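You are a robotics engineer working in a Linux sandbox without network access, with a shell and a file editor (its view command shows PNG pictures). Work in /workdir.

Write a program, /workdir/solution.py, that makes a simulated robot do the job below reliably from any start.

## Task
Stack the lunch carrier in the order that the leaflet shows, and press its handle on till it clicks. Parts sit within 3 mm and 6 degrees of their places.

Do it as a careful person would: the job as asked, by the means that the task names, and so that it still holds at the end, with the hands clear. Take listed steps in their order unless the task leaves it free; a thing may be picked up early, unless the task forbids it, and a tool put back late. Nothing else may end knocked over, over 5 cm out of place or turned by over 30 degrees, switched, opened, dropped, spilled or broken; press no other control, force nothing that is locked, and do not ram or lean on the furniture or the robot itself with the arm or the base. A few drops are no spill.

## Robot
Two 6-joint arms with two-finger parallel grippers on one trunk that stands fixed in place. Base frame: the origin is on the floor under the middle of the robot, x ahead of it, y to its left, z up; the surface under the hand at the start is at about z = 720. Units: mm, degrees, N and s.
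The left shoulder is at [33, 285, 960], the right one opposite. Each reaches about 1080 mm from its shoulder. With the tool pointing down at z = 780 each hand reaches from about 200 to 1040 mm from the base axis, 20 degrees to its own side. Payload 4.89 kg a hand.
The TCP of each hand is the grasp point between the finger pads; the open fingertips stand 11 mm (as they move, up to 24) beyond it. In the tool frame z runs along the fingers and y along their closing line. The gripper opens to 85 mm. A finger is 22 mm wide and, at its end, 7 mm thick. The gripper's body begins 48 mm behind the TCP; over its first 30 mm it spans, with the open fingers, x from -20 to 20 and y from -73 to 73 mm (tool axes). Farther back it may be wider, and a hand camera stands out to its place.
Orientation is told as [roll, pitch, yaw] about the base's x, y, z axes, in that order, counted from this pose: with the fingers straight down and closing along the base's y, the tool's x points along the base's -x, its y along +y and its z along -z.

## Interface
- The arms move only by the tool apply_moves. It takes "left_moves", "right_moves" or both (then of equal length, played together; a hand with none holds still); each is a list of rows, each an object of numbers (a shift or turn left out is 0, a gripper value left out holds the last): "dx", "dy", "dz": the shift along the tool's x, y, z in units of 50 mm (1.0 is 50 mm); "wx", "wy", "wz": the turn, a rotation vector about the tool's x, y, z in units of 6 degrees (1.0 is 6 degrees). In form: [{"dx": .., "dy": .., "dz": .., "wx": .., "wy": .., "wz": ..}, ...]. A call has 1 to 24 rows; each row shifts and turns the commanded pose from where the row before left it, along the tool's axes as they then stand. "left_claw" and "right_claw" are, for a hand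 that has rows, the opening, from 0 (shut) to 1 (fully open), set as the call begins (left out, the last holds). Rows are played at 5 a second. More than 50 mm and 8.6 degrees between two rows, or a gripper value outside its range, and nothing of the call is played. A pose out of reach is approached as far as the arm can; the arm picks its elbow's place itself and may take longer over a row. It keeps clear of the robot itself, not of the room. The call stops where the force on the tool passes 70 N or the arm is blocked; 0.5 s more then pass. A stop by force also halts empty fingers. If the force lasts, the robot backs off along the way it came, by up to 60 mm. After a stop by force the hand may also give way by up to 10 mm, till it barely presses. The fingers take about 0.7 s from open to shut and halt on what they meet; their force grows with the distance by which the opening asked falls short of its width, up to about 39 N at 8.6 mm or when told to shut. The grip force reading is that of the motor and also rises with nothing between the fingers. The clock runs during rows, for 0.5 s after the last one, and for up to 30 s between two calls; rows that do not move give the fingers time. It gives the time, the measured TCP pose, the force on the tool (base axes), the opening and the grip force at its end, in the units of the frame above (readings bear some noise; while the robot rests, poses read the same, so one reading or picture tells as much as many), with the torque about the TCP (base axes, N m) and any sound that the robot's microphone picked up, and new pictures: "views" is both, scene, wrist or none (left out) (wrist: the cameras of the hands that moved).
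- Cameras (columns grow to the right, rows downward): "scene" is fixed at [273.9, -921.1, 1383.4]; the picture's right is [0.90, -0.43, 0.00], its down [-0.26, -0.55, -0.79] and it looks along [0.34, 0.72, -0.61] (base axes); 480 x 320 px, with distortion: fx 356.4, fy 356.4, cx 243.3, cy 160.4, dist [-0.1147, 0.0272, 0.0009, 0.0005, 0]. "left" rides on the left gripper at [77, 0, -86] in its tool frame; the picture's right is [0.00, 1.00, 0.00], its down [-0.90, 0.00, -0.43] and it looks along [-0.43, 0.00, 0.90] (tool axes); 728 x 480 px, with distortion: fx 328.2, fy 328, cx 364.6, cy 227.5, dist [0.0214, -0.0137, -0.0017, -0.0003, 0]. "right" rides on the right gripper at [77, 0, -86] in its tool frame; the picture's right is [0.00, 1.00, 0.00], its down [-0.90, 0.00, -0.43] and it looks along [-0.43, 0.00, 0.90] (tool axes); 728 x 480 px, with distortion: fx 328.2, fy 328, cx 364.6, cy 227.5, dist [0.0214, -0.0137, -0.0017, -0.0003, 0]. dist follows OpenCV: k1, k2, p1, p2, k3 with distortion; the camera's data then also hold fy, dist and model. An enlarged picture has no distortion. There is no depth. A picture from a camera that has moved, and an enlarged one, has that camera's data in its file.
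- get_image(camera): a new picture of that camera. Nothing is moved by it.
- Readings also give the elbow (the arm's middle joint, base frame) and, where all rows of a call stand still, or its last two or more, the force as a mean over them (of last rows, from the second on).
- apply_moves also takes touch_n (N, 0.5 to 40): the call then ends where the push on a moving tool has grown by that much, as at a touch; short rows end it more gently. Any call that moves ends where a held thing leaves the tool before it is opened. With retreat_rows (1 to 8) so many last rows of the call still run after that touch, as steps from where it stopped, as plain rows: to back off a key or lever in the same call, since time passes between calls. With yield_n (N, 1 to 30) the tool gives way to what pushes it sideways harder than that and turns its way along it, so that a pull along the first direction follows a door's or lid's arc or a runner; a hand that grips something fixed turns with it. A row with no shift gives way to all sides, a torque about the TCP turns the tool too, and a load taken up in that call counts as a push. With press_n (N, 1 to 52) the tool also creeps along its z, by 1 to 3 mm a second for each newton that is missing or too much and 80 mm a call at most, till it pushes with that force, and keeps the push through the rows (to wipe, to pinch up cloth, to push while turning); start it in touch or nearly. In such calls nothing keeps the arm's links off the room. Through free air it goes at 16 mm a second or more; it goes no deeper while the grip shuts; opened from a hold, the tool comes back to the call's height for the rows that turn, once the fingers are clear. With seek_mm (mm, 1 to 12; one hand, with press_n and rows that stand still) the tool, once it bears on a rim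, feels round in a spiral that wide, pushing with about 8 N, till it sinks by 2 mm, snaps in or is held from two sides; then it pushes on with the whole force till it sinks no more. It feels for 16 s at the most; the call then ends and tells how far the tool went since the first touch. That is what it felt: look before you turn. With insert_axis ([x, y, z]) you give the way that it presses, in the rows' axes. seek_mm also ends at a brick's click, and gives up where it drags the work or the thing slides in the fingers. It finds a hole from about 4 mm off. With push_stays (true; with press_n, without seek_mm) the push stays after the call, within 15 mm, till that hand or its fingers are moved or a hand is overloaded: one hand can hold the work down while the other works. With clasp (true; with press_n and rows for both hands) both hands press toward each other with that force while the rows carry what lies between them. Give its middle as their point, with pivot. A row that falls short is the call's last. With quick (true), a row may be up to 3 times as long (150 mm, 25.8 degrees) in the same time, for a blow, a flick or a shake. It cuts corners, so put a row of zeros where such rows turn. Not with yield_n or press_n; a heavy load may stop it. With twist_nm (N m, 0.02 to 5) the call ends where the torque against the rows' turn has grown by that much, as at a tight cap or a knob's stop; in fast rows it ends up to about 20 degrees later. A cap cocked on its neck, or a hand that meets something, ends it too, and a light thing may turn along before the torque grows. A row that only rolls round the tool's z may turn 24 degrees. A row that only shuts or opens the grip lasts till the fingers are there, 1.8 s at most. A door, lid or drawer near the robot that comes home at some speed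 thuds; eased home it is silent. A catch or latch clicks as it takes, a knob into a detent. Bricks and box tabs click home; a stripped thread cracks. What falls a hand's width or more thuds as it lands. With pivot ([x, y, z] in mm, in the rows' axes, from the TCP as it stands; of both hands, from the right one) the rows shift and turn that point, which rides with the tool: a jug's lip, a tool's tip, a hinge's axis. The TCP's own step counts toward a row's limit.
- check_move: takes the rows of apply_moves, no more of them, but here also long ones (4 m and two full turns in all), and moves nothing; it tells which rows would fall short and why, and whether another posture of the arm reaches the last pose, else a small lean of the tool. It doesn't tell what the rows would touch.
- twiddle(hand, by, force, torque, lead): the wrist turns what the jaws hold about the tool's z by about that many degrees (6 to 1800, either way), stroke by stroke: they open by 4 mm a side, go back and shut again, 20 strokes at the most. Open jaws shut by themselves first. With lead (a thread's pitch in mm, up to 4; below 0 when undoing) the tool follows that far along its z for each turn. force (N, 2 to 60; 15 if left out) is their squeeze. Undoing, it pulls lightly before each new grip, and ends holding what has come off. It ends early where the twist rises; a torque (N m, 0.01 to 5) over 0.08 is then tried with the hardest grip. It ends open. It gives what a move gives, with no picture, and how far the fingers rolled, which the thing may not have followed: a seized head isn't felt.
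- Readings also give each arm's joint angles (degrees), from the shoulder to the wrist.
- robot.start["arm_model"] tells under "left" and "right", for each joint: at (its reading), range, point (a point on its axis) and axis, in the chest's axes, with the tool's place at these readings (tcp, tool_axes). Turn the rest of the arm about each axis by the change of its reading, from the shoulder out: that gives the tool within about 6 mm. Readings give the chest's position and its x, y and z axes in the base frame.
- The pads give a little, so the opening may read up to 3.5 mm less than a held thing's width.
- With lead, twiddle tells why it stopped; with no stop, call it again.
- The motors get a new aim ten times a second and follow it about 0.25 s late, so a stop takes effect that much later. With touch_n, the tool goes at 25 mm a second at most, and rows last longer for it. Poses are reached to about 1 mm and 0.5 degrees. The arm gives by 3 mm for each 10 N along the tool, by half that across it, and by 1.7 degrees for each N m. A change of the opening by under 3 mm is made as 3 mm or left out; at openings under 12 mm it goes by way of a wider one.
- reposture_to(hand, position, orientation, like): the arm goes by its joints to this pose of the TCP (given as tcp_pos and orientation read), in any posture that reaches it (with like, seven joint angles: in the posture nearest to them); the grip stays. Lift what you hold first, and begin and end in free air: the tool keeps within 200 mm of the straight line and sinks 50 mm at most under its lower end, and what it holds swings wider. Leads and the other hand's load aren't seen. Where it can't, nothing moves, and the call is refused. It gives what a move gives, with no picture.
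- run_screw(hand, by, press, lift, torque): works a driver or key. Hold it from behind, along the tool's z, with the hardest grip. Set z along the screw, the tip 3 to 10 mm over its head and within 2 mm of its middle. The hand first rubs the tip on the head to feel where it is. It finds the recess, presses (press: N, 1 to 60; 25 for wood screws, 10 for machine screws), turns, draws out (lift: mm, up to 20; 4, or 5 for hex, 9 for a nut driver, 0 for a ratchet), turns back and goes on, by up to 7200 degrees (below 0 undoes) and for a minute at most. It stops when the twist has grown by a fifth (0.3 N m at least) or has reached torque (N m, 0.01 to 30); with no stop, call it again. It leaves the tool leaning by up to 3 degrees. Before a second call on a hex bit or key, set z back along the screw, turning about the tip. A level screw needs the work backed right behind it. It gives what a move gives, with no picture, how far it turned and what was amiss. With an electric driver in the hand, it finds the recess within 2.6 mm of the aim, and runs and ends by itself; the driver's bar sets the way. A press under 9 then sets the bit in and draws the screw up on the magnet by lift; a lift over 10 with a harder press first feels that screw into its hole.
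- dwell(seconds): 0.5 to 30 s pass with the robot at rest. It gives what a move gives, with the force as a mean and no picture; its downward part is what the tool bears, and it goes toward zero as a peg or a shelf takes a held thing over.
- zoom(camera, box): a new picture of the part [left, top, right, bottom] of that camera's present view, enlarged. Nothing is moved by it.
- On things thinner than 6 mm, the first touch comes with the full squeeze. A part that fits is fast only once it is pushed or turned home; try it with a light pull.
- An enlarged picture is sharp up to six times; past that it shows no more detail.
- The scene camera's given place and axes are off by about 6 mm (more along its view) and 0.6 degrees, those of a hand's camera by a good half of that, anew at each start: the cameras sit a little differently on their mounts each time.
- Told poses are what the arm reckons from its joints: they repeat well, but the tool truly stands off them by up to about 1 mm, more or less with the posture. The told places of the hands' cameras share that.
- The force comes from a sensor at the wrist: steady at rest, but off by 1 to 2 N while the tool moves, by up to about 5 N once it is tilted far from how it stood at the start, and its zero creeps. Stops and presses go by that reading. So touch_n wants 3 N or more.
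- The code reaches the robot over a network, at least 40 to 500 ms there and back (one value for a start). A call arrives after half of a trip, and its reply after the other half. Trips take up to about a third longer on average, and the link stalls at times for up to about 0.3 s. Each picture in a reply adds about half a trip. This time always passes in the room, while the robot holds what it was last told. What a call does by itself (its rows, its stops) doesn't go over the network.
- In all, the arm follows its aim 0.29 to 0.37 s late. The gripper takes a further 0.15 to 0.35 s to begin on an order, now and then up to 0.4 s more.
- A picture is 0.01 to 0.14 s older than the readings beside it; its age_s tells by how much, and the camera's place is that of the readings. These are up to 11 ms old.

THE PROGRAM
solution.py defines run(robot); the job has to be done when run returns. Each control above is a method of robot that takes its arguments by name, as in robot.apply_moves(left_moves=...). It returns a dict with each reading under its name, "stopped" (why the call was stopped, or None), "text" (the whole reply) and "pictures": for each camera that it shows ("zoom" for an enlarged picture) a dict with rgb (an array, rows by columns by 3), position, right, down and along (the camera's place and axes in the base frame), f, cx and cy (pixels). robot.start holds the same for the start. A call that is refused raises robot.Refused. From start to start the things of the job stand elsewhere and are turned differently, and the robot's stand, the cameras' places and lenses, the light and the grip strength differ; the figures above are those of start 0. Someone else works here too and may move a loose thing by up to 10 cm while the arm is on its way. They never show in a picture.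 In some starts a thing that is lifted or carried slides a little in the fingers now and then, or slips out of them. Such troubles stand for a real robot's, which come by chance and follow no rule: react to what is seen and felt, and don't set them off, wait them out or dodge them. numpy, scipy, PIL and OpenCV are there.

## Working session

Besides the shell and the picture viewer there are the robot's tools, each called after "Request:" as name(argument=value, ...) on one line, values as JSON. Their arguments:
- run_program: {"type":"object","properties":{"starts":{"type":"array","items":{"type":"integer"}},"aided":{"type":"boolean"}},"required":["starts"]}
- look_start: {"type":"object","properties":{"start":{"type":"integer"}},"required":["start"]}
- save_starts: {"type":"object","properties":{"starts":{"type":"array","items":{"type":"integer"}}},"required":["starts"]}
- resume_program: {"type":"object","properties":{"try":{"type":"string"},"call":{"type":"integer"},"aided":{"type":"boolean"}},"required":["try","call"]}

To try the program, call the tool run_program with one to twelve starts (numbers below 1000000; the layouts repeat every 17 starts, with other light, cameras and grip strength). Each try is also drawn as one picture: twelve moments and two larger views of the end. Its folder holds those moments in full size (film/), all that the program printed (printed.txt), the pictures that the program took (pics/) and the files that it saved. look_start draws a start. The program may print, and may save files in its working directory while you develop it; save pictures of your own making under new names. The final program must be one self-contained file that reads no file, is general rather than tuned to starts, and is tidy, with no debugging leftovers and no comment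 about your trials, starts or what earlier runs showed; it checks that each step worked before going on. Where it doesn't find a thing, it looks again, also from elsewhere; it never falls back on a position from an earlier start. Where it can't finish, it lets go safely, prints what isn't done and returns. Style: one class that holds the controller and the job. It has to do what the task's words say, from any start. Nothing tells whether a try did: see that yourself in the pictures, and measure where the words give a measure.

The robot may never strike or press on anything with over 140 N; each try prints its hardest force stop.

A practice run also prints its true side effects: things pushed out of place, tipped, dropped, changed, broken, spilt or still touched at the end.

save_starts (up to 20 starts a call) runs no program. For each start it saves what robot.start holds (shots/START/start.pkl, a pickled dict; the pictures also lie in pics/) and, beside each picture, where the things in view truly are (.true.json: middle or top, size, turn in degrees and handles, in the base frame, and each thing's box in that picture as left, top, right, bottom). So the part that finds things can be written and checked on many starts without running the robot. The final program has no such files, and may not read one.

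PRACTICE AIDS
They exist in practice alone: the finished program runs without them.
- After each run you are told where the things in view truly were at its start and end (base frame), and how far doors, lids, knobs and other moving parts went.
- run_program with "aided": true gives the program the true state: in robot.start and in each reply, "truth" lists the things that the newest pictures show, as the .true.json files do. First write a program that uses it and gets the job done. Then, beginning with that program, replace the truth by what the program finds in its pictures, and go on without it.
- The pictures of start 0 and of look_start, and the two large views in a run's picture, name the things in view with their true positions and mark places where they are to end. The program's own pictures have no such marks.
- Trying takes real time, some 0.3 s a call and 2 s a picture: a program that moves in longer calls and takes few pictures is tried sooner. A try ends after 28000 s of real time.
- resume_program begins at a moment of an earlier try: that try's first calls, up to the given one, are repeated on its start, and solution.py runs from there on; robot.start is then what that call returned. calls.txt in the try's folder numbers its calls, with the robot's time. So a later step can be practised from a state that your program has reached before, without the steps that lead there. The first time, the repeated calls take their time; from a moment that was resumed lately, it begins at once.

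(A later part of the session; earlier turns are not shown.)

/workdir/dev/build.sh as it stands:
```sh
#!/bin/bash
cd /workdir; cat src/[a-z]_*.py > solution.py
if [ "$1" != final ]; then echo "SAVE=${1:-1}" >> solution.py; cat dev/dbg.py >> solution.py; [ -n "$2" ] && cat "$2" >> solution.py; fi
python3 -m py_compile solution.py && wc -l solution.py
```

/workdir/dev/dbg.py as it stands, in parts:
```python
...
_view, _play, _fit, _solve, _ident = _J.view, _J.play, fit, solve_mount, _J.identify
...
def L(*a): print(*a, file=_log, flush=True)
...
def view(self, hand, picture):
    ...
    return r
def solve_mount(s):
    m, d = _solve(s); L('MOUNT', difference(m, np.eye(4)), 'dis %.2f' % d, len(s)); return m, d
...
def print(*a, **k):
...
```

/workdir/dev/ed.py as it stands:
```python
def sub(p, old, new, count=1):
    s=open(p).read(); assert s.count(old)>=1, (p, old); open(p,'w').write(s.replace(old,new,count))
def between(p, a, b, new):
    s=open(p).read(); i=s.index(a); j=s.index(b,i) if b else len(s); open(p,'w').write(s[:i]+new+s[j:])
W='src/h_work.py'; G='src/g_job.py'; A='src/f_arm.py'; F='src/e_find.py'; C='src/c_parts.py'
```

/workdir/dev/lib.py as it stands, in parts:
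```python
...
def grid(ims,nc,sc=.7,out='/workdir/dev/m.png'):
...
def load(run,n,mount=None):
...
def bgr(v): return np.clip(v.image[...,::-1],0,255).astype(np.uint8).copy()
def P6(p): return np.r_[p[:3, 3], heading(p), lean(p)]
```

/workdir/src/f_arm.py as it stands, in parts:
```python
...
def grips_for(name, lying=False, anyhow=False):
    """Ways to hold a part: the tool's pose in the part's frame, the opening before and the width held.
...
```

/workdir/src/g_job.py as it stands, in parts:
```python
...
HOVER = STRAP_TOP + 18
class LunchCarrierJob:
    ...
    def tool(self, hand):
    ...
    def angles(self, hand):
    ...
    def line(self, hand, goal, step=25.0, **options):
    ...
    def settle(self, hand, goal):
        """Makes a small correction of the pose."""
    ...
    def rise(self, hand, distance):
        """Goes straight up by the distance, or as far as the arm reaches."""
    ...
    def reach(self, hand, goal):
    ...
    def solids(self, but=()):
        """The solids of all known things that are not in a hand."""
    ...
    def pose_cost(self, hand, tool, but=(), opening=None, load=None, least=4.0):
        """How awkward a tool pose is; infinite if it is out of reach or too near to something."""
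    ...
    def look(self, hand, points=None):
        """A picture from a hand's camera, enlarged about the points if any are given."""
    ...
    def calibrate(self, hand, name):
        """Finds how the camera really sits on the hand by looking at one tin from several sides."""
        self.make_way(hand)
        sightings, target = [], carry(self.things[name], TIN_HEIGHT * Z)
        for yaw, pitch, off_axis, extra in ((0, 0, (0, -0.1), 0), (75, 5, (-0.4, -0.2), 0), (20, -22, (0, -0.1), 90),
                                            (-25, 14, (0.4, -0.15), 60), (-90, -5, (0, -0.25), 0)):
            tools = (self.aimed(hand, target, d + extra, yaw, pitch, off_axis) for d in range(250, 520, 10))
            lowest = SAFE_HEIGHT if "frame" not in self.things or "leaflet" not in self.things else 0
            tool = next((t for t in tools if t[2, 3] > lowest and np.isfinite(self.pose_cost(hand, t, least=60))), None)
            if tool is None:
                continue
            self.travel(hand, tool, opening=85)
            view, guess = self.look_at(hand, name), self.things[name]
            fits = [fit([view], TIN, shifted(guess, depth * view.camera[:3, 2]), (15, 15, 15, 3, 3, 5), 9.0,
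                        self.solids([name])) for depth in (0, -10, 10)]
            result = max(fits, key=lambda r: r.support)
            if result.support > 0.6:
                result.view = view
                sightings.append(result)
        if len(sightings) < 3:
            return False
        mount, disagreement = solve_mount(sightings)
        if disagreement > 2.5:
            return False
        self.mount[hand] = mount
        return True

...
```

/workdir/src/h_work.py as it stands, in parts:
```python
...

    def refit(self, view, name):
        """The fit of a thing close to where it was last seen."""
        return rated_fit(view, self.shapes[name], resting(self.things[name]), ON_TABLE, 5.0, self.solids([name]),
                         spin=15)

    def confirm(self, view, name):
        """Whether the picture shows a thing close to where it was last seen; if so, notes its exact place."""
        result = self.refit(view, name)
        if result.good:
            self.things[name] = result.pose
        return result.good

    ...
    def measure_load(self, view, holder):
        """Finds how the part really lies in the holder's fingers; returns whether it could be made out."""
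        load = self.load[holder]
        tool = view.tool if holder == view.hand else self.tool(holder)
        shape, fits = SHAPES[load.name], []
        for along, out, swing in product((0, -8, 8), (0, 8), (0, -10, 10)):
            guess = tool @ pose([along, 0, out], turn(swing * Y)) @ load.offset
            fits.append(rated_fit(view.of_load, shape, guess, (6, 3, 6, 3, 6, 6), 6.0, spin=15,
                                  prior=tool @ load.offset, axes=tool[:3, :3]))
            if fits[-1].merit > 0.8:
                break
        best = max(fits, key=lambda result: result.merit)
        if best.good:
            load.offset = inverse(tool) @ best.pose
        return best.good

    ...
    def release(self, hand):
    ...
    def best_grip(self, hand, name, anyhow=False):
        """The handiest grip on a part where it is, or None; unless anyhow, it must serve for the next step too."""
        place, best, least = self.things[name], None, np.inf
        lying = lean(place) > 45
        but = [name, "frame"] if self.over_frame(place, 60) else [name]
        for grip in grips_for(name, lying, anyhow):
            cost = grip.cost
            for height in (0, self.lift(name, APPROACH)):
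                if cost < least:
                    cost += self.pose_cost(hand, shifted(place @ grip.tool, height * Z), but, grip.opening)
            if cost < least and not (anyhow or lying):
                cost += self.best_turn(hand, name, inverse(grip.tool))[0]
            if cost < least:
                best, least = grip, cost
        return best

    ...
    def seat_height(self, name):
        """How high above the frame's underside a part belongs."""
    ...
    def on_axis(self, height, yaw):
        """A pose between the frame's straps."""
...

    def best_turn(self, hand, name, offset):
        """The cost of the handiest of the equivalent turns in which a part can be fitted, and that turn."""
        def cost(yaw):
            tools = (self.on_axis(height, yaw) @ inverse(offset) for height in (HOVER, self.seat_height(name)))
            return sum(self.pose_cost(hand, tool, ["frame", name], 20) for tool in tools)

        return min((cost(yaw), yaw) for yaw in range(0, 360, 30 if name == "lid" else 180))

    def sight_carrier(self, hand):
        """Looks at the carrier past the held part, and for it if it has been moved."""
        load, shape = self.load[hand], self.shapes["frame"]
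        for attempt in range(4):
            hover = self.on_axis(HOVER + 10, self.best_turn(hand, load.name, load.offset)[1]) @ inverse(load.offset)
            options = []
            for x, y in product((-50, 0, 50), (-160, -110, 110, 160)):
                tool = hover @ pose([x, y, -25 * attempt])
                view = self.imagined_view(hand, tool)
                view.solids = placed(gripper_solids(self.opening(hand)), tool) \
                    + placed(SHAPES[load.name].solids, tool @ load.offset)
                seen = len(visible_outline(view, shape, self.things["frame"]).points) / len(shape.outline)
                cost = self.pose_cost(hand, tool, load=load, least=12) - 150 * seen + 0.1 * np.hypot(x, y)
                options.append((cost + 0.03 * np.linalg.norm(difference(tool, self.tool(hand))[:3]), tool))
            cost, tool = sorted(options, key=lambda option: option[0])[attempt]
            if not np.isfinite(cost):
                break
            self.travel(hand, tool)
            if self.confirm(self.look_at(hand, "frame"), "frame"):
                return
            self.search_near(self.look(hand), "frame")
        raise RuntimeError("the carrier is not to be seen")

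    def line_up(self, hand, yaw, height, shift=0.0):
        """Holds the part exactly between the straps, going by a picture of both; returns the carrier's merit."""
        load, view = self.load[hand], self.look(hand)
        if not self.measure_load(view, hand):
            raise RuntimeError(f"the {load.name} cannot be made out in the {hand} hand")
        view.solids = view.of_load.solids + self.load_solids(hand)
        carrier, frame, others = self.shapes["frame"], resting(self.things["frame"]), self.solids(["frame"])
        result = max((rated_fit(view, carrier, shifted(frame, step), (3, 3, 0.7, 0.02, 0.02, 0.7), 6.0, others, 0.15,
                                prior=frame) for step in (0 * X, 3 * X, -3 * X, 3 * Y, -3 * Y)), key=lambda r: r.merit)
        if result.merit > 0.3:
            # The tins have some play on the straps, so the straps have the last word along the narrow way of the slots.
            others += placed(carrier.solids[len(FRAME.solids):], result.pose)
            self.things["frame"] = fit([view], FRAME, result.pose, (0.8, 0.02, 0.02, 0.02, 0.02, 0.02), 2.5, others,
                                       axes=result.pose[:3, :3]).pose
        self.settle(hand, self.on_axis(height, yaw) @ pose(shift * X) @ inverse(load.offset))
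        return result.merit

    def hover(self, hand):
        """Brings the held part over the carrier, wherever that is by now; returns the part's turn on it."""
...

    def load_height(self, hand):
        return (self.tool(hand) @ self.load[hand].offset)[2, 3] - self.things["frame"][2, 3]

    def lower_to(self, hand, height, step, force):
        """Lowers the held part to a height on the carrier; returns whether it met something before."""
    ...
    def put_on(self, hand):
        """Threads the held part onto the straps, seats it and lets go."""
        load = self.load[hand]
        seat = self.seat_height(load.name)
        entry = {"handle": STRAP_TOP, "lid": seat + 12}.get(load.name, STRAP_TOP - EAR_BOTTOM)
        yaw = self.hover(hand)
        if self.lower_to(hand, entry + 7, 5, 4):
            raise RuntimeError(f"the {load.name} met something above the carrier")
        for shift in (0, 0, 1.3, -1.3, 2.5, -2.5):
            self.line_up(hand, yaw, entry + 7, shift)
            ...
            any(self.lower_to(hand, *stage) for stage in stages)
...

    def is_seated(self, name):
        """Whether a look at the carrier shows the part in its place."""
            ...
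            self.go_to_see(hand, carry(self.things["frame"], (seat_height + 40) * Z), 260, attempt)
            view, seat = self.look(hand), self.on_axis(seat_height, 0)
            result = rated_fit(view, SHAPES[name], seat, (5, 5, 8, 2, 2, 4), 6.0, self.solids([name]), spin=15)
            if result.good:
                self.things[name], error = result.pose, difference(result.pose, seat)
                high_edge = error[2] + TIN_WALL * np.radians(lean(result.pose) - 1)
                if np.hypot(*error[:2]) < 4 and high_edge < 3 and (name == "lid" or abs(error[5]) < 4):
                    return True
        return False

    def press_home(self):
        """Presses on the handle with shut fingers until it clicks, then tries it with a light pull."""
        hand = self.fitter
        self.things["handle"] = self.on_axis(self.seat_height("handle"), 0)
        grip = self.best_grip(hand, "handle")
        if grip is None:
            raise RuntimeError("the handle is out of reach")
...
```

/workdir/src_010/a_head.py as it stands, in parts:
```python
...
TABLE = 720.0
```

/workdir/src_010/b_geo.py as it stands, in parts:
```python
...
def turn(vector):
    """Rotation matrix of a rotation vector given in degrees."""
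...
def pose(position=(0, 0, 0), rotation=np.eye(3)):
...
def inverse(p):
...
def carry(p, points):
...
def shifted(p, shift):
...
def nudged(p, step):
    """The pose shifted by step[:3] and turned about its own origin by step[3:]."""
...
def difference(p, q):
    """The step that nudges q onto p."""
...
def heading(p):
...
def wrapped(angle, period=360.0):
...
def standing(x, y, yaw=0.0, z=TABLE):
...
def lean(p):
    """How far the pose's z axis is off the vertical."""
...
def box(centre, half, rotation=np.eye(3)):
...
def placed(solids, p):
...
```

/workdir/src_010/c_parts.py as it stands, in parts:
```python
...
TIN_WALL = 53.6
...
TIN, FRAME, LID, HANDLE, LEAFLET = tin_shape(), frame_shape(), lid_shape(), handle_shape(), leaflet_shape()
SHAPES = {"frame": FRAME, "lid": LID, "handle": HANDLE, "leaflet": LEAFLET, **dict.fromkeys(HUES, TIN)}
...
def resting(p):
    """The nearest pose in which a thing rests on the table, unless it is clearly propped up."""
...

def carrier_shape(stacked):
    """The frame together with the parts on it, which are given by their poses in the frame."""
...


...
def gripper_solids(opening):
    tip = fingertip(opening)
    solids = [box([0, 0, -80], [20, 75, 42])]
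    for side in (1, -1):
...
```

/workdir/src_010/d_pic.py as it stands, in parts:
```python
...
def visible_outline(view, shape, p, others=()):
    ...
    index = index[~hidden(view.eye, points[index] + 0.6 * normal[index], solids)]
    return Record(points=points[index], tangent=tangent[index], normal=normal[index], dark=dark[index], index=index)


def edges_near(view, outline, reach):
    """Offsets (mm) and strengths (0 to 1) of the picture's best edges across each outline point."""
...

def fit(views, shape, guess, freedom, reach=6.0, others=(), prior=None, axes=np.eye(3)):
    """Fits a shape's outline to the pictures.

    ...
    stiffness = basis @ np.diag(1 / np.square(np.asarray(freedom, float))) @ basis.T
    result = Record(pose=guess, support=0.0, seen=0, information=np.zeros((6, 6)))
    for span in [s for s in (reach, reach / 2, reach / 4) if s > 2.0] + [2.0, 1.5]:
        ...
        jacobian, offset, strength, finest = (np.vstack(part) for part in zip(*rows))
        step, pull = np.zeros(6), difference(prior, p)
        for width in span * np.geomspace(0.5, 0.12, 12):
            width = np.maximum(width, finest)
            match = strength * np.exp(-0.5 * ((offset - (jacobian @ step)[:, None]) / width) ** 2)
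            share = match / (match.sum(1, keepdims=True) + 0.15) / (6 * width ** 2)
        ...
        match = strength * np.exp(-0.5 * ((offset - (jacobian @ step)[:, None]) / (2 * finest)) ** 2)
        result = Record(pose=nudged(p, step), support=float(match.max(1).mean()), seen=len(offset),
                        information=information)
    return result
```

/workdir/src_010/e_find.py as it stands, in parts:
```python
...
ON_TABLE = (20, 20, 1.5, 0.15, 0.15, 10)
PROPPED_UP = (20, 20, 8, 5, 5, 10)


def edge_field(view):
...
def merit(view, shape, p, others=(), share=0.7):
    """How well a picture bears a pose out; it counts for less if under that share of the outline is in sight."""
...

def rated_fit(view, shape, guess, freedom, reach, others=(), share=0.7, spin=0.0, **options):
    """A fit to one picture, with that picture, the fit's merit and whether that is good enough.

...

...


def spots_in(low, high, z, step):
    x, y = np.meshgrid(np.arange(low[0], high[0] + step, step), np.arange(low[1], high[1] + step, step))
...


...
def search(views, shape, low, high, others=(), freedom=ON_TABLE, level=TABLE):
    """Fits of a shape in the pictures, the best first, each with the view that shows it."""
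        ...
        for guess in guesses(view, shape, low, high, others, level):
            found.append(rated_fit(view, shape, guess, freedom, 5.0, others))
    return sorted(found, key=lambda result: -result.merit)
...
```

```bash
cd /workdir; python3 - <<'E'
exec(open('dev/ed.py').read())
D='src/d_pic.py'
between(D,'def fit(','    result = Record(pose=guess','''def fit(view, shape, guess, freedom, reach=6.0, others=(), prior=None, about=None):
    """Fits a shape's outline to a picture.

    freedom holds the spreads of the six errors of the prior (else the guess), along and round the axes of about.
    The result has the pose, the share of the outline that lies on edges, and the information gained.
    """
    prior = guess if prior is None else prior
    about = pose(prior[:3, 3]) if about is None else about
    basis = np.kron(np.eye(2), about[:3, :3].T)
    basis[:3, 3:] = about[:3, :3].T @ np.radians(np.cross(np.eye(3), about[:3, 3] - prior[:3, 3])).T
    stiffness = basis.T @ np.diag(1 / np.square(np.asarray(freedom, float))) @ basis
''')
between(D,'    result = Record(pose=guess','        step, pull','''    result = Record(pose=guess, view=view, support=0.0, information=np.zeros((6, 6)))
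    for span in [s for s in (reach, reach / 2, reach / 4) if s > 2.0] + [2.0, 1.5]:
        p = result.pose
        outline = visible_outline(view, shape, p, others)
        if len(outline.points) < 8:
            break
        offset, strength, pixel_mm = edges_near(view, outline, span)
        jacobian = np.c_[outline.normal, np.radians(np.cross(outline.points - p[:3, 3], outline.normal))]
        finest = max(0.2, 0.6 * pixel_mm)
''')
sub(D,'''        for width in span * np.geomspace(0.5, 0.12, 12):
            width = np.maximum(width, finest)
''','''        for width in np.maximum(span * np.geomspace(0.5, 0.12, 12), finest):
''')
sub(D,'''        result = Record(pose=nudged(p, step), support=float(match.max(1).mean()), seen=len(offset),
                        information=information)
''','''        result = Record(pose=nudged(p, step), view=view, support=float(match.max(1).mean()), information=information)
''')
sub(D,'dark=dark[index], index=index)','dark=dark[index])')
between(F,'def rated_fit(','def spots_in(','''def rated_fit(view, shape, starts, freedom, reach, others=(), share=0.7, spin=False, **options):
    """The best of the fits from several starts, with its merit and whether that is good enough.

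    A round outline fits at any turn, so with spin all turns about the thing's own axis are tried as well.
    """
    def rated(start):
        result = fit(view, shape, start, freedom, reach, others, **options)
        result.merit = merit(view, shape, result.pose, others, share)
        result.good = result.merit > shape.least_merit
        return result

    best = rated(starts[0])
    for start in starts[1:]:
        if best.merit < CONVINCING:
            best = max(best, rated(start), key=lambda result: result.merit)
    if spin and shape.marks is not None and 0.3 < best.merit < CONVINCING:
        turns = (best.pose @ standing(0, 0, yaw, 0) for yaw in np.arange(-90, 90, 0.75))
        spun = rated(max(turns, key=lambda p: merit(view, shape, p, others, share=2)))
        if spun.merit > best.merit + 0.02:
            return spun
    return best


''')
sub(F,'PROPPED_UP = (20, 20, 8, 5, 5, 10)\n','PROPPED_UP = (20, 20, 8, 5, 5, 10)\nCONVINCING = 0.85\n')
sub(F,'rated_fit(view, shape, guess, freedom, 5.0, others)','rated_fit(view, shape, [guess], freedom, 5.0, others)')
sub(G,'''            fits = [fit([view], TIN,''','''            fits = [fit(view, TIN,''')
sub(G,'''                result.view = view
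''','')
between(C,'    solids = [box([0, 0, -80]',None,'''    solids = [box([0, 0, -84], [20, 75, 38])]
    for side in (1, -1):
        solids += [box([0, side * (opening / 2 + 7), tip - 25], [12.5, 8.5, 26]),
                   box([0, side * (opening / 2 + 17), tip - 57], [17, 18.5, 19])]
    return solids


''')
between(W,'    def refit(','    def confirm(','''    def refit(self, view, name, share=0.7):
        """The fit of a thing close to where it was last seen."""
        return rated_fit(view, self.shapes[name], [resting(self.things[name])], ON_TABLE, 5.0, self.solids([name]),
                         share, spin=True)

''')
between(W,'        shape, fits = SHAPES[load.name], []','        if best.good:\n            load.offset','''        pinch, play = tool @ pose(11 * Z), (6, 0.7, 6, 3, 6, 0.5) if load.name == "handle" else (8, 2, 6, 3, 6, 8)
        starts = [pinch @ pose([along, 0, out], turn(swing * Y)) @ pose(-11 * Z) @ load.offset
                  for along, out, swing in product((0, -6, 6), (0, 7, -4), (0, -8, 8))]
        best = rated_fit(view.of_load, SHAPES[load.name], starts, play, 6.0, spin=True, prior=starts[0], about=pinch)
''')
between(W,'        result = max((rated_fit(view, carrier','        self.settle(hand, self.on_axis(height, yaw) @ pose(shift','''        starts = [shifted(frame, step) for step in (0 * X, 3 * X, -3 * X, 3 * Y, -3 * Y)]
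        result = rated_fit(view, carrier, starts, (3, 3, 0.7, 0.02, 0.02, 0.7), 6.0, others, 0.15, prior=frame)
        if result.merit > 0.3:
            # The parts have some play on the straps, so the straps decide along the narrow way of the slots.
            others += placed(carrier.solids[len(FRAME.solids):], result.pose)
            self.things["frame"] = fit(view, FRAME, result.pose, (1.5, 0.02, 0.02, 0.02, 0.02, 0.02), 3.5, others,
                                       about=result.pose).pose
''')
between(W,'        yaw = self.hover(hand)\n','    def is_seated(','''        ready = HOVER if load.name == "handle" else entry + 7
        yaw = self.hover(hand)
        if self.lower_to(hand, ready, 5, 4):
            raise RuntimeError(f"the {load.name} met something above the carrier")
        for shift in (0, 0, 1.3, -1.3, 2.5, -2.5):
            if load.name == "handle":
                # Right over the straps the handle hides them from the camera.
                self.settle(hand, self.aim[hand] @ pose(55 * self.free_side(hand) * Y))
            self.line_up(hand, yaw, ready, shift)
            stages = ((entry + 7, 4, 4), (max(entry - 12, seat + 7), 1.5, 3.5), (seat + 7, 5, 7), (seat - 7, 1.2, 4))
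            any(self.lower_to(hand, *stage) for stage in stages)
            if self.load_height(hand) < seat + 2.5:
                self.release(hand)
                self.rise(hand, TABLE + HOVER + 75 - self.tool(hand)[2, 3])
                return
            self.line(hand, shifted(self.aim[hand], max(0, ready - self.load_height(hand)) * Z), 8)
        raise RuntimeError(f"the {load.name} does not go on")

''')
sub(W,'''    def load_height(self, hand):''','''    def free_side(self, hand):
        """The way along the tool's y in which a step aside suits the arm better."""
        return min((1, -1), key=lambda side: self.pose_cost(hand, self.aim[hand] @ pose(55 * side * Y)))

    def load_height(self, hand):''')
between(W,'            view, seat = self.look(hand), self.on_axis(seat_height, 0)','    def press_home(','''            view, seat = self.look(hand), self.on_axis(seat_height, 0)
            result = rated_fit(view, SHAPES[name], [seat], (5, 5, 8, 2, 2, 4), 6.0, self.solids([name]), spin=True)
            if not result.good:
                continue
            self.things[name] = result.pose
            if sits_in(name, result.pose, seat):
                return True
            carrier = self.refit(view, "frame", share=0.15)
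            if carrier.good:
                self.things["frame"] = carrier.pose
                if sits_in(name, result.pose, self.on_axis(seat_height, 0)):
                    return True
        return False

''')
sub(C,'def carrier_shape(','''def sits_in(name, p, seat):
    """Whether a part's measured pose is that of its seat."""
    offset = inverse(seat) @ p
    high_edge = offset[2, 3] + TIN_WALL * np.radians(lean(p) - 1)
    aligned = name == "lid" or abs(wrapped(heading(offset), 180)) < 4
    return np.hypot(*offset[:2, 3]) < 4 and high_edge < 3 and aligned


def carrier_shape(''')
between(W,'    def best_turn(','    def sight_carrier(','''    def best_turn(self, hand, name, offset, start=None):
        """The cost of the handiest of the equivalent turns in which a part can be fitted, and that turn."""
        wrist = (self.angles(hand) if start is None else self.reach(hand, start))[5]

        def cost(yaw):
            tools = [self.on_axis(height, yaw) @ inverse(offset) for height in (HOVER, self.seat_height(name))]
            awkward = sum(self.pose_cost(hand, tool, ["frame", name], 20) for tool in tools)
            return awkward + 0.2 * abs(self.reach(hand, tools[0])[5] - wrist) if np.isfinite(awkward) else awkward

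        return min((cost(yaw), yaw) for yaw in range(0, 360, 30 if name == "lid" else 180))

''')
sub(W,'self.best_turn(hand, name, inverse(grip.tool))[0]','self.best_turn(hand, name, inverse(grip.tool), place @ grip.tool)[0]')
between('dev/dbg.py','def fit(views','def solve_mount','''def fit(view, shape, guess, *a, **k):
    r = _fit(view, shape, guess, *a, **k); who = traceback.extract_stack()[-2].name
    if who == 'line_up': L('    straps sup %.2f n %d' % (r.support, len(visible_outline(view, shape, r.pose, a[2]).points)), 'radial %.2f' % (inverse(guess) @ r.pose)[0, 3], 'at', P6(r.pose))
    return r
_rated = rated_fit
def rated_fit(view, shape, starts, *a, **k):
    r = _rated(view, shape, starts, *a, **k); who = traceback.extract_stack()[-2].name
    if who == 'refit': who = traceback.extract_stack()[-3].name
    if who != 'search':
        L('    fit', who, [n for n in ('red', 'lid', 'handle', 'frame', 'leaflet') if SHAPES[n] is shape] or 'carrier', 'merit %.2f' % r.merit, 'd', difference(r.pose, starts[0]), 'at', P6(r.pose))
    return r
''')
E
dev/build.sh 1
cat > dev/q3.py <<'E'
exec(open('/workdir/dev/lib.py').read())
import os,re
for run in sys.argv[2:]:
    who=dict((int(a),b) for a,b in re.findall(r'VIEW (\d+) \w+ t=\S+ by (\w+)',open(f'/workdir/runs/{run}/log.txt').read()))
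    for n in sorted(who):
        if who[n] not in ('line_up','set_down','hand_over'): continue
        v=load(run,n); d=v.d
        if not d['load'][d['hand']]: continue
        name,off=d['load'][d['hand']]; tool=d['tool']; shape=SHAPES[name]
        if not re.match(sys.argv[1],name): continue
        if name=='handle' and who[n]=='line_up':
            v.solids=placed(gripper_solids(18.9),tool); off=inverse(grips_for('handle')[0].tool) if off[0,0]<0 else inverse(grips_for('handle')[1].tool)
        T=[t for t in d['truth'] or [] if name in t['name']]
        t0=time.time()
        pinch, play = tool @ pose(11 * Z), (6, 0.7, 6, 3, 6, 0.5) if name == "handle" else (8, 2, 6, 3, 6, 8)
        starts = [pinch @ pose([along, 0, out], turn(swing * Y)) @ pose(-11 * Z) @ off for along, out, swing in product((0, -6, 6), (0, 7, -4), (0, -8, 8))]
        b = rated_fit(v, shape, starts, play, 6.0, spin=True, prior=starts[0], about=pinch)
        mid=carry(b.pose,{'lid':[0,0,15.5],'handle':[0,0,24.7]}.get(name,[0,0,27.3]))
        e=(mid-T[0]['centre'])@tool[:3,:3] if T else ''
        print(run,n,who[n],name,'merit %.2f'%b.merit,'err(tool)',np.round(e,1) if T else '', round(wrapped(heading(b.pose)-T[0]['yaw'],180),1) if T else '','lean %.1f'%lean(b.pose),T[0]['tilt'] if T else '','slid',np.round(difference(inverse(tool)@b.pose,off),1),'%.1fs'%(time.time()-t0))
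E
python3 dev/q3.py handle 012_start14 012_start9 012_start12 011_start3 011_start5
```

```text
1585 solution.py
012_start14 77 hand_over handle merit 0.53 err(tool) [-0.8 -0.2  0.1] 0.8 lean 46.4 45 slid [ 1.2  0.7 -2.6 -1.5 -0.9 -0.3] 0.6sTraceback (most recent call last):
  File "/workdir/dev/q3.py", line 12, in <module>
    v.solids=placed(gripper_solids(18.9),tool); off=inverse(grips_for('handle')[0].tool) if off[0,0]<0 else inverse(grips_for('handle')[1].tool)
                                                            ^^^^^^^^^
NameError: name 'grips_for' is not defined
```

```bash
cd /workdir; sed -i 's/\[a-e\]_/[a-f]_/' dev/lib.py; python3 dev/q3.py handle 012_start14 012_start9 012_start12 011_start3 011_start5
```

```text
012_start14 77 hand_over handle merit 0.53 err(tool) [-0.8 -0.2  0.1] 0.8 lean 46.4 45 slid [ 1.2  0.7 -2.6 -1.5 -0.9 -0.3] 0.6s
012_start14 79 line_up handle merit 0.70 err(tool) [0.8 0.1 1.9] 0.1 lean 1.0 1 slid [ 0.9 -1.8  0.5  0.9 -0.1  0.2] 0.6s
012_start14 80 line_up handle merit 0.76 err(tool) [-1.2 -0.6  3. ] 0.0 lean 0.6 0 slid [-1.  -1.9  2.   0.8 -0.5  0.3] 0.6s
012_start14 81 line_up handle merit 0.74 err(tool) [-0.9 -0.3  3.7] -0.0 lean 1.4 1 slid [-0.8 -1.8  2.   0.8 -0.2  0.3] 0.6s
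012_start14 82 line_up handle merit 0.71 err(tool) [-1.1 -0.4  3. ] -0.1 lean 0.6 1 slid [-0.8 -1.7  1.9  0.7 -0.1  0.4] 0.6s
012_start14 83 line_up handle merit 0.70 err(tool) [ 0.7 -0.1  2.3] -0.1 lean 3.2 3 slid [ 0.8 -1.6  0.8  0.7  0.7  0.3] 0.6s
012_start14 84 line_up handle merit 0.68 err(tool) [ 0.8 -1.   2.7] 0.0 lean 2.9 3 slid [ 0.6 -1.7  0.9  0.7 -0.7  0.2] 0.6s
012_start14 85 line_up handle merit 0.70 err(tool) [ 0.2 -0.9  2.1] -0.5 lean 3.7 3 slid [ 0.6 -1.7  0.9  0.7 -0.5  0.2] 0.6s
012_start14 86 set_down handle merit 0.64 err(tool) [-1.   1.2  5. ] 0.5 lean 0.7 4 slid [ 1.4 -1.5 -0.   0.4  0.4  0.1] 0.6s
012_start14 92 line_up handle merit 0.64 err(tool) [ 0.4 -0.9  2.1] -0.6 lean 1.4 1 slid [ 0.2 -2.   2.2  1.  -0.8  0.2] 0.6s
012_start14 93 line_up handle merit 0.66 err(tool) [ 0.5 -0.1  2.6] -0.1 lean 1.0 0 slid [ 0.1 -2.   2.1  1.1 -0.6  0.3] 0.6s
012_start14 94 line_up handle merit 0.70 err(tool) [ 0.6 -0.3  1.5] -0.1 lean 3.0 3 slid [ 0.5 -1.9  1.7  1.   0.7  0.3] 0.6s
012_start14 95 line_up handle merit 0.68 err(tool) [ 0.5 -0.1  2.6] -0.1 lean 3.7 3 slid [ 0.7 -2.2  2.4  1.   0.3  0.3] 0.6s
012_start14 96 line_up handle merit 0.71 err(tool) [-0.2 -0.3  2. ] -0.5 lean 3.5 4 slid [ 1.1 -1.7  1.4  1.   2.1  0.3] 0.6s
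012_start14 97 line_up handle merit 0.72 err(tool) [-0.1 -0.9  1.9] -0.2 lean 4.7 5 slid [ 1.2 -3.6  1.2  3.7  2.1  0.3] 0.6s
012_start14 98 line_up handle merit 0.71 err(tool) [ 0.2 -0.5  2.5] 0.1 lean 2.1 2 slid [ 1.  -3.8  1.6  3.7  2.1  0.4] 0.6s
012_start14 99 set_down handle merit 0.58 err(tool) [-1.  -0.8  9.1] -1.2 lean 1.2 2 slid [ 1.5 -1.9  0.3  1.3  0.6  0.3] 0.6s
012_start14 105 line_up handle merit 0.66 err(tool) [ 0.3 -0.8  2.5] -0.0 lean 6.1 6 slid [ 0.3 -5.6  1.8  6.3 -0.6  0.3] 0.6s
012_start14 106 line_up handle merit 0.69 err(tool) [1.1 1.7 2.2] 0.2 lean 0.2 9 slid [ 0.5  0.7  1.8 -2.8 -0.8  0.2] 0.5s
012_start14 107 line_up handle merit 0.68 err(tool) [0.2 0.  2. ] -0.4 lean 9.4 10 slid [ 0.6 -5.2  1.4  6.2  0.9  0.2] 0.6s
012_start14 108 line_up handle merit 0.67 err(tool) [ 0.5 -0.7  2. ] 0.2 lean 10.3 10 slid [ 0.4 -5.4  1.4  6.3 -0.1  0.2] 0.6s
012_start14 109 line_up handle merit 0.66 err(tool) [0.4 2.6 2.5] -0.4 lean 2.4 10 slid [ 0.4  1.2  1.9 -3.1 -0.5  0.3] 0.6s
012_start14 110 line_up handle merit 0.62 err(tool) [0.2 2.4 2.7] -0.4 lean 2.9 13 slid [ 0.2  1.   2.6 -3.2 -0.7  0.3] 0.6s
012_start14 111 line_up handle merit 0.52 err(tool) [1.  2.2 2.1] -0.3 lean 4.0 13 slid [ 0.4 -1.3  2.1  0.  -0.6  0.2] 0.6s
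012_start14 112 set_down handle merit 0.53 err(tool) [ 0.3  3.  -0.8] 0.2 lean 3.4 14 slid [ 0.6 -1.2 -0.2 -0.1 -3.5 -0.3] 0.6s
012_start14 123 hand_over handle merit 0.59 err(tool) [1.  0.5 0.3] 0.9 lean 43.1 45 slid [ 1.  -0.6  4.2  1.8  3.2 -0.2] 0.6s
012_start14 130 line_up handle merit 0.71 err(tool) [ 0.7 -0.1  2.3] -0.1 lean 0.2 1 slid [-0.7 -1.   1.  -0.3  0.1  0.3] 0.6s
012_start14 131 line_up handle merit 0.71 err(tool) [ 1.  -0.4  2.6] -0.1 lean 2.1 1 slid [-0.5 -0.8  1.2 -0.3 -0.6  0.3] 0.6s
012_start14 132 line_up handle merit 0.69 err(tool) [ 0.5 -1.   2.2] -0.8 lean 4.1 4 slid [-0.5 -0.9  0.6 -0.4  0.7  0.4] 0.6s
012_start14 133 line_up handle merit 0.72 err(tool) [ 0.6 -0.5  2.3] -0.2 lean 3.8 3 slid [-0.3 -0.9  1.1 -0.6  0.4  0.4] 0.6s
012_start14 134 line_up handle merit 0.75 err(tool) [ 0.3 -0.9  2.2] -0.8 lean 3.0 3 slid [-0.4 -0.5  0.8 -0.7  1.3  0.4] 0.6s
012_start14 135 line_up handle merit 0.73 err(tool) [ 0.3 -0.   1.8] -0.4 lean 3.1 4 slid [ 0.  -0.5  0.9 -0.8  1.4  0.4] 0.6s
012_start9 79 hand_over handle merit 0.58 err(tool) [-1.3  0.3  0.6] 0.4 lean 45.1 45 slid [-0.1  0.4 -1.4 -0.1 -0.8  0.1] 0.6s
012_start9 81 line_up handle merit 0.82 err(tool) [-1.7 -1.1  3.1] 0.1 lean 2.1 2 slid [-2.6 -2.3  0.2  2.2 -0.   0.3] 0.6s
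012_start9 82 line_up handle merit 0.83 err(tool) [-0.2 -1.1  2.4] -0.4 lean 0.5 1 slid [-0.8 -2.5 -1.1  2.3  1.   0.4] 0.5s
012_start12 80 hand_over handle merit 0.48 err(tool) [-1.4  0.6  1.3] 1.0 lean 44.6 45 slid [-0.9 -0.   0.   0.5 -0.7 -0.3] 0.5s
012_start12 82 line_up handle merit 0.82 err(tool) [-2.1  0.2  3.8] -0.2 lean 7.2 6 slid [-3.7  5.1  0.6 -7.  -1.8 -0.3] 0.5s
012_start12 83 line_up handle merit 0.82 err(tool) [-2.1 -0.5  4. ] 0.3 lean 3.2 1 slid [-3.6  4.3  0.8 -6.2 -1.6 -0. ] 0.5s
011_start3 65 hand_over handle merit 0.56 err(tool) [-1.6 -0.6  1.9] -0.9 lean 44.6 45 slid [-0.8 -1.1  0.1 -0.2 -1.1  0.1] 0.5s
011_start3 67 line_up handle merit 0.78 err(tool) [-1.9 -0.2  3.1] 0.0 lean 5.6 5 slid [-1.5  4.6  0.7 -5.7 -1.2 -0. ] 0.5s
011_start3 68 line_up handle merit 0.80 err(tool) [-0.9  0.1  2. ] 0.2 lean 3.2 2 slid [ 0.3  4.2 -0.8 -5.1  1.1 -0.1] 0.5s
011_start3 69 line_up handle merit 0.83 err(tool) [-0.1 -0.1  1.6] 0.6 lean 0.7 2 slid [ 0.6  4.8 -0.9 -6.   1.3 -0.5] 0.5s
011_start5 69 hand_over handle merit 0.51 err(tool) [-1.7 -1.7  1.8] -0.5 lean 44.7 45 slid [-1.6 -1.5  1.4 -0.4 -0.6 -0.2] 0.5s
011_start5 71 line_up handle merit 0.69 err(tool) [-1.7 -1.   3.4] -0.5 lean 1.0 2 slid [ 0.9 -0.2  0.3 -0.9 -0.3  0.1] 0.5s
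011_start5 72 line_up handle merit 0.75 err(tool) [-1.2  0.   0.6] 0.2 lean 2.8 4 slid [ 2.9  0.9 -1.9 -1.7  2.8  0.4] 0.5s
011_start5 73 line_up handle merit 0.70 err(tool) [-1.7  0.1  1.7] -0.8 lean 1.4 2 slid [ 3.5  0.7 -1.5 -1.8  3.8  0.4] 0.5s
011_start5 74 line_up handle merit 0.69 err(tool) [-1.3 -0.2  2.6] -0.6 lean 3.4 2 slid [ 2.9  0.7 -0.7 -1.8  1.9  0.3] 0.5s
```

```bash
cd /workdir; python3 - <<'E'
exec(open('dev/ed.py').read())
sub(W,'''        starts = [pinch @ pose([along, 0, out], turn(swing * Y)) @ pose(-11 * Z) @ load.offset
                  for along, out, swing in product((0, -6, 6), (0, 7, -4), (0, -8, 8))]''','''        starts = [pinch @ pose([along, 0, out], turn([roll, swing, 0])) @ pose(-11 * Z) @ load.offset
                  for along, swing, roll, out in product((0, -6, 6), (0, -8, 8), (0, -6, 6), (0, 7))]''')
E
grep -n "VIEW" runs/012_start14/log.txt | sed -n 70,80p; grep -n "VIEW" runs/012_start9/log.txt | sed -n 74,81p; cat > dev/q7.py <<'E'
exec(open('/workdir/dev/lib.py').read())
grid([bgr(load(r,n)) for r,n in [('012_start14',74),('012_start14',77),('012_start14',78),('012_start9',76)]],2,1.25)
E
python3 dev/q7.py
```

```text
403:VIEW 70 right t=406.0 by line_up put_on
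417:VIEW 71 right t=418.2 by is_seated install
420:VIEW 72 right t=420.2 by find install
424:VIEW 73 right t=423.0 by find fetch
428:VIEW 74 left t=432.0 by look_at approach
431:VIEW 75 left t=435.0 by look_at approach
434:VIEW 76 left t=437.2 by look_at approach
439:VIEW 77 left t=447.6 by hand_over fetch
459:VIEW 78 right t=452.5 by hand_over fetch
486:VIEW 79 right t=476.5 by line_up hover
513:VIEW 80 right t=479.6 by line_up put_on
447:VIEW 74 right t=517.6 by find install
451:VIEW 75 right t=520.7 by find fetch
455:VIEW 76 left t=531.0 by look_at approach
458:VIEW 77 left t=534.9 by look_at approach
461:VIEW 78 left t=537.7 by look_at approach
466:VIEW 79 left t=550.6 by hand_over fetch
486:VIEW 80 right t=555.8 by hand_over fetch
513:VIEW 81 right t=585.7 by line_up hover
```

View /workdir/dev/m.png

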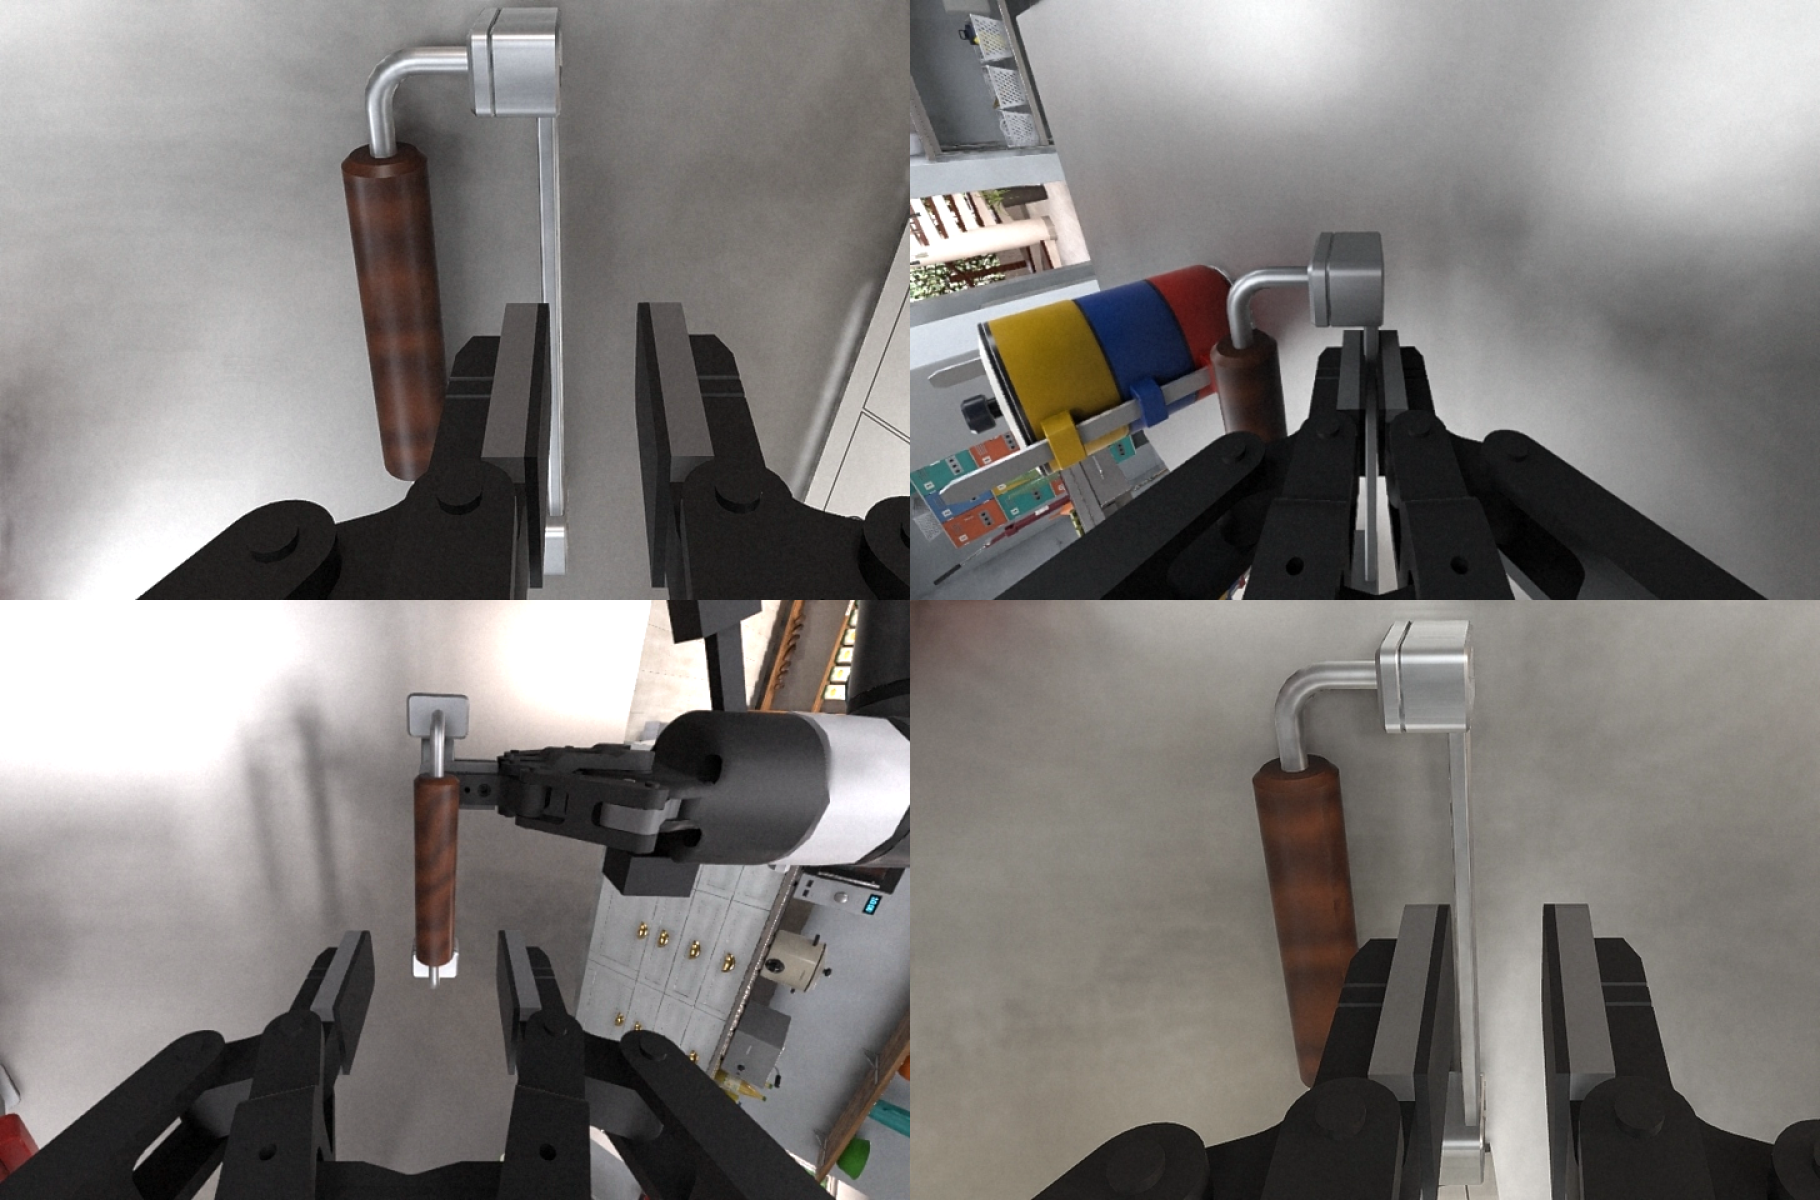

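```bash
cd /workdir; dev/build.sh 1; cat > dev/stats.py <<'E'
import re,sys,glob
for d in sorted(sum((glob.glob(f'/workdir/runs/{a}*') for a in sys.argv[1:]),[])):
    t=open(d+'/log.txt').read().splitlines(); out=[]; cur=[]
    for i,l in enumerate(t):
        if 'by line_up hover' in l: cur=['H']; out.append(cur)
        elif 'by line_up put_on' in l: cur.append('L')
        elif 'sight_carrier' in l and l.startswith('VIEW'): cur.append('S')
        m=re.search(r"fit measure_load \['(\w+)'\] merit (\S+)",l)
        if m and 'line_up' in t[i-1] and len(cur)==1: cur.insert(0,m[1][:3]+m[2][1:])
    press=[re.search(r"press_n': (\d+)",l)[1]+('snap' if 'snap' in l else '') for l in t if 'press_n' in l]
    print(d.split('/')[-1],' '.join(''.join(c) for c in out),press,[l for l in t if 'MOUNT' in l and float(l.split()[-2])>1.5],t[-1])
E
```

```text
1585 solution.py
```

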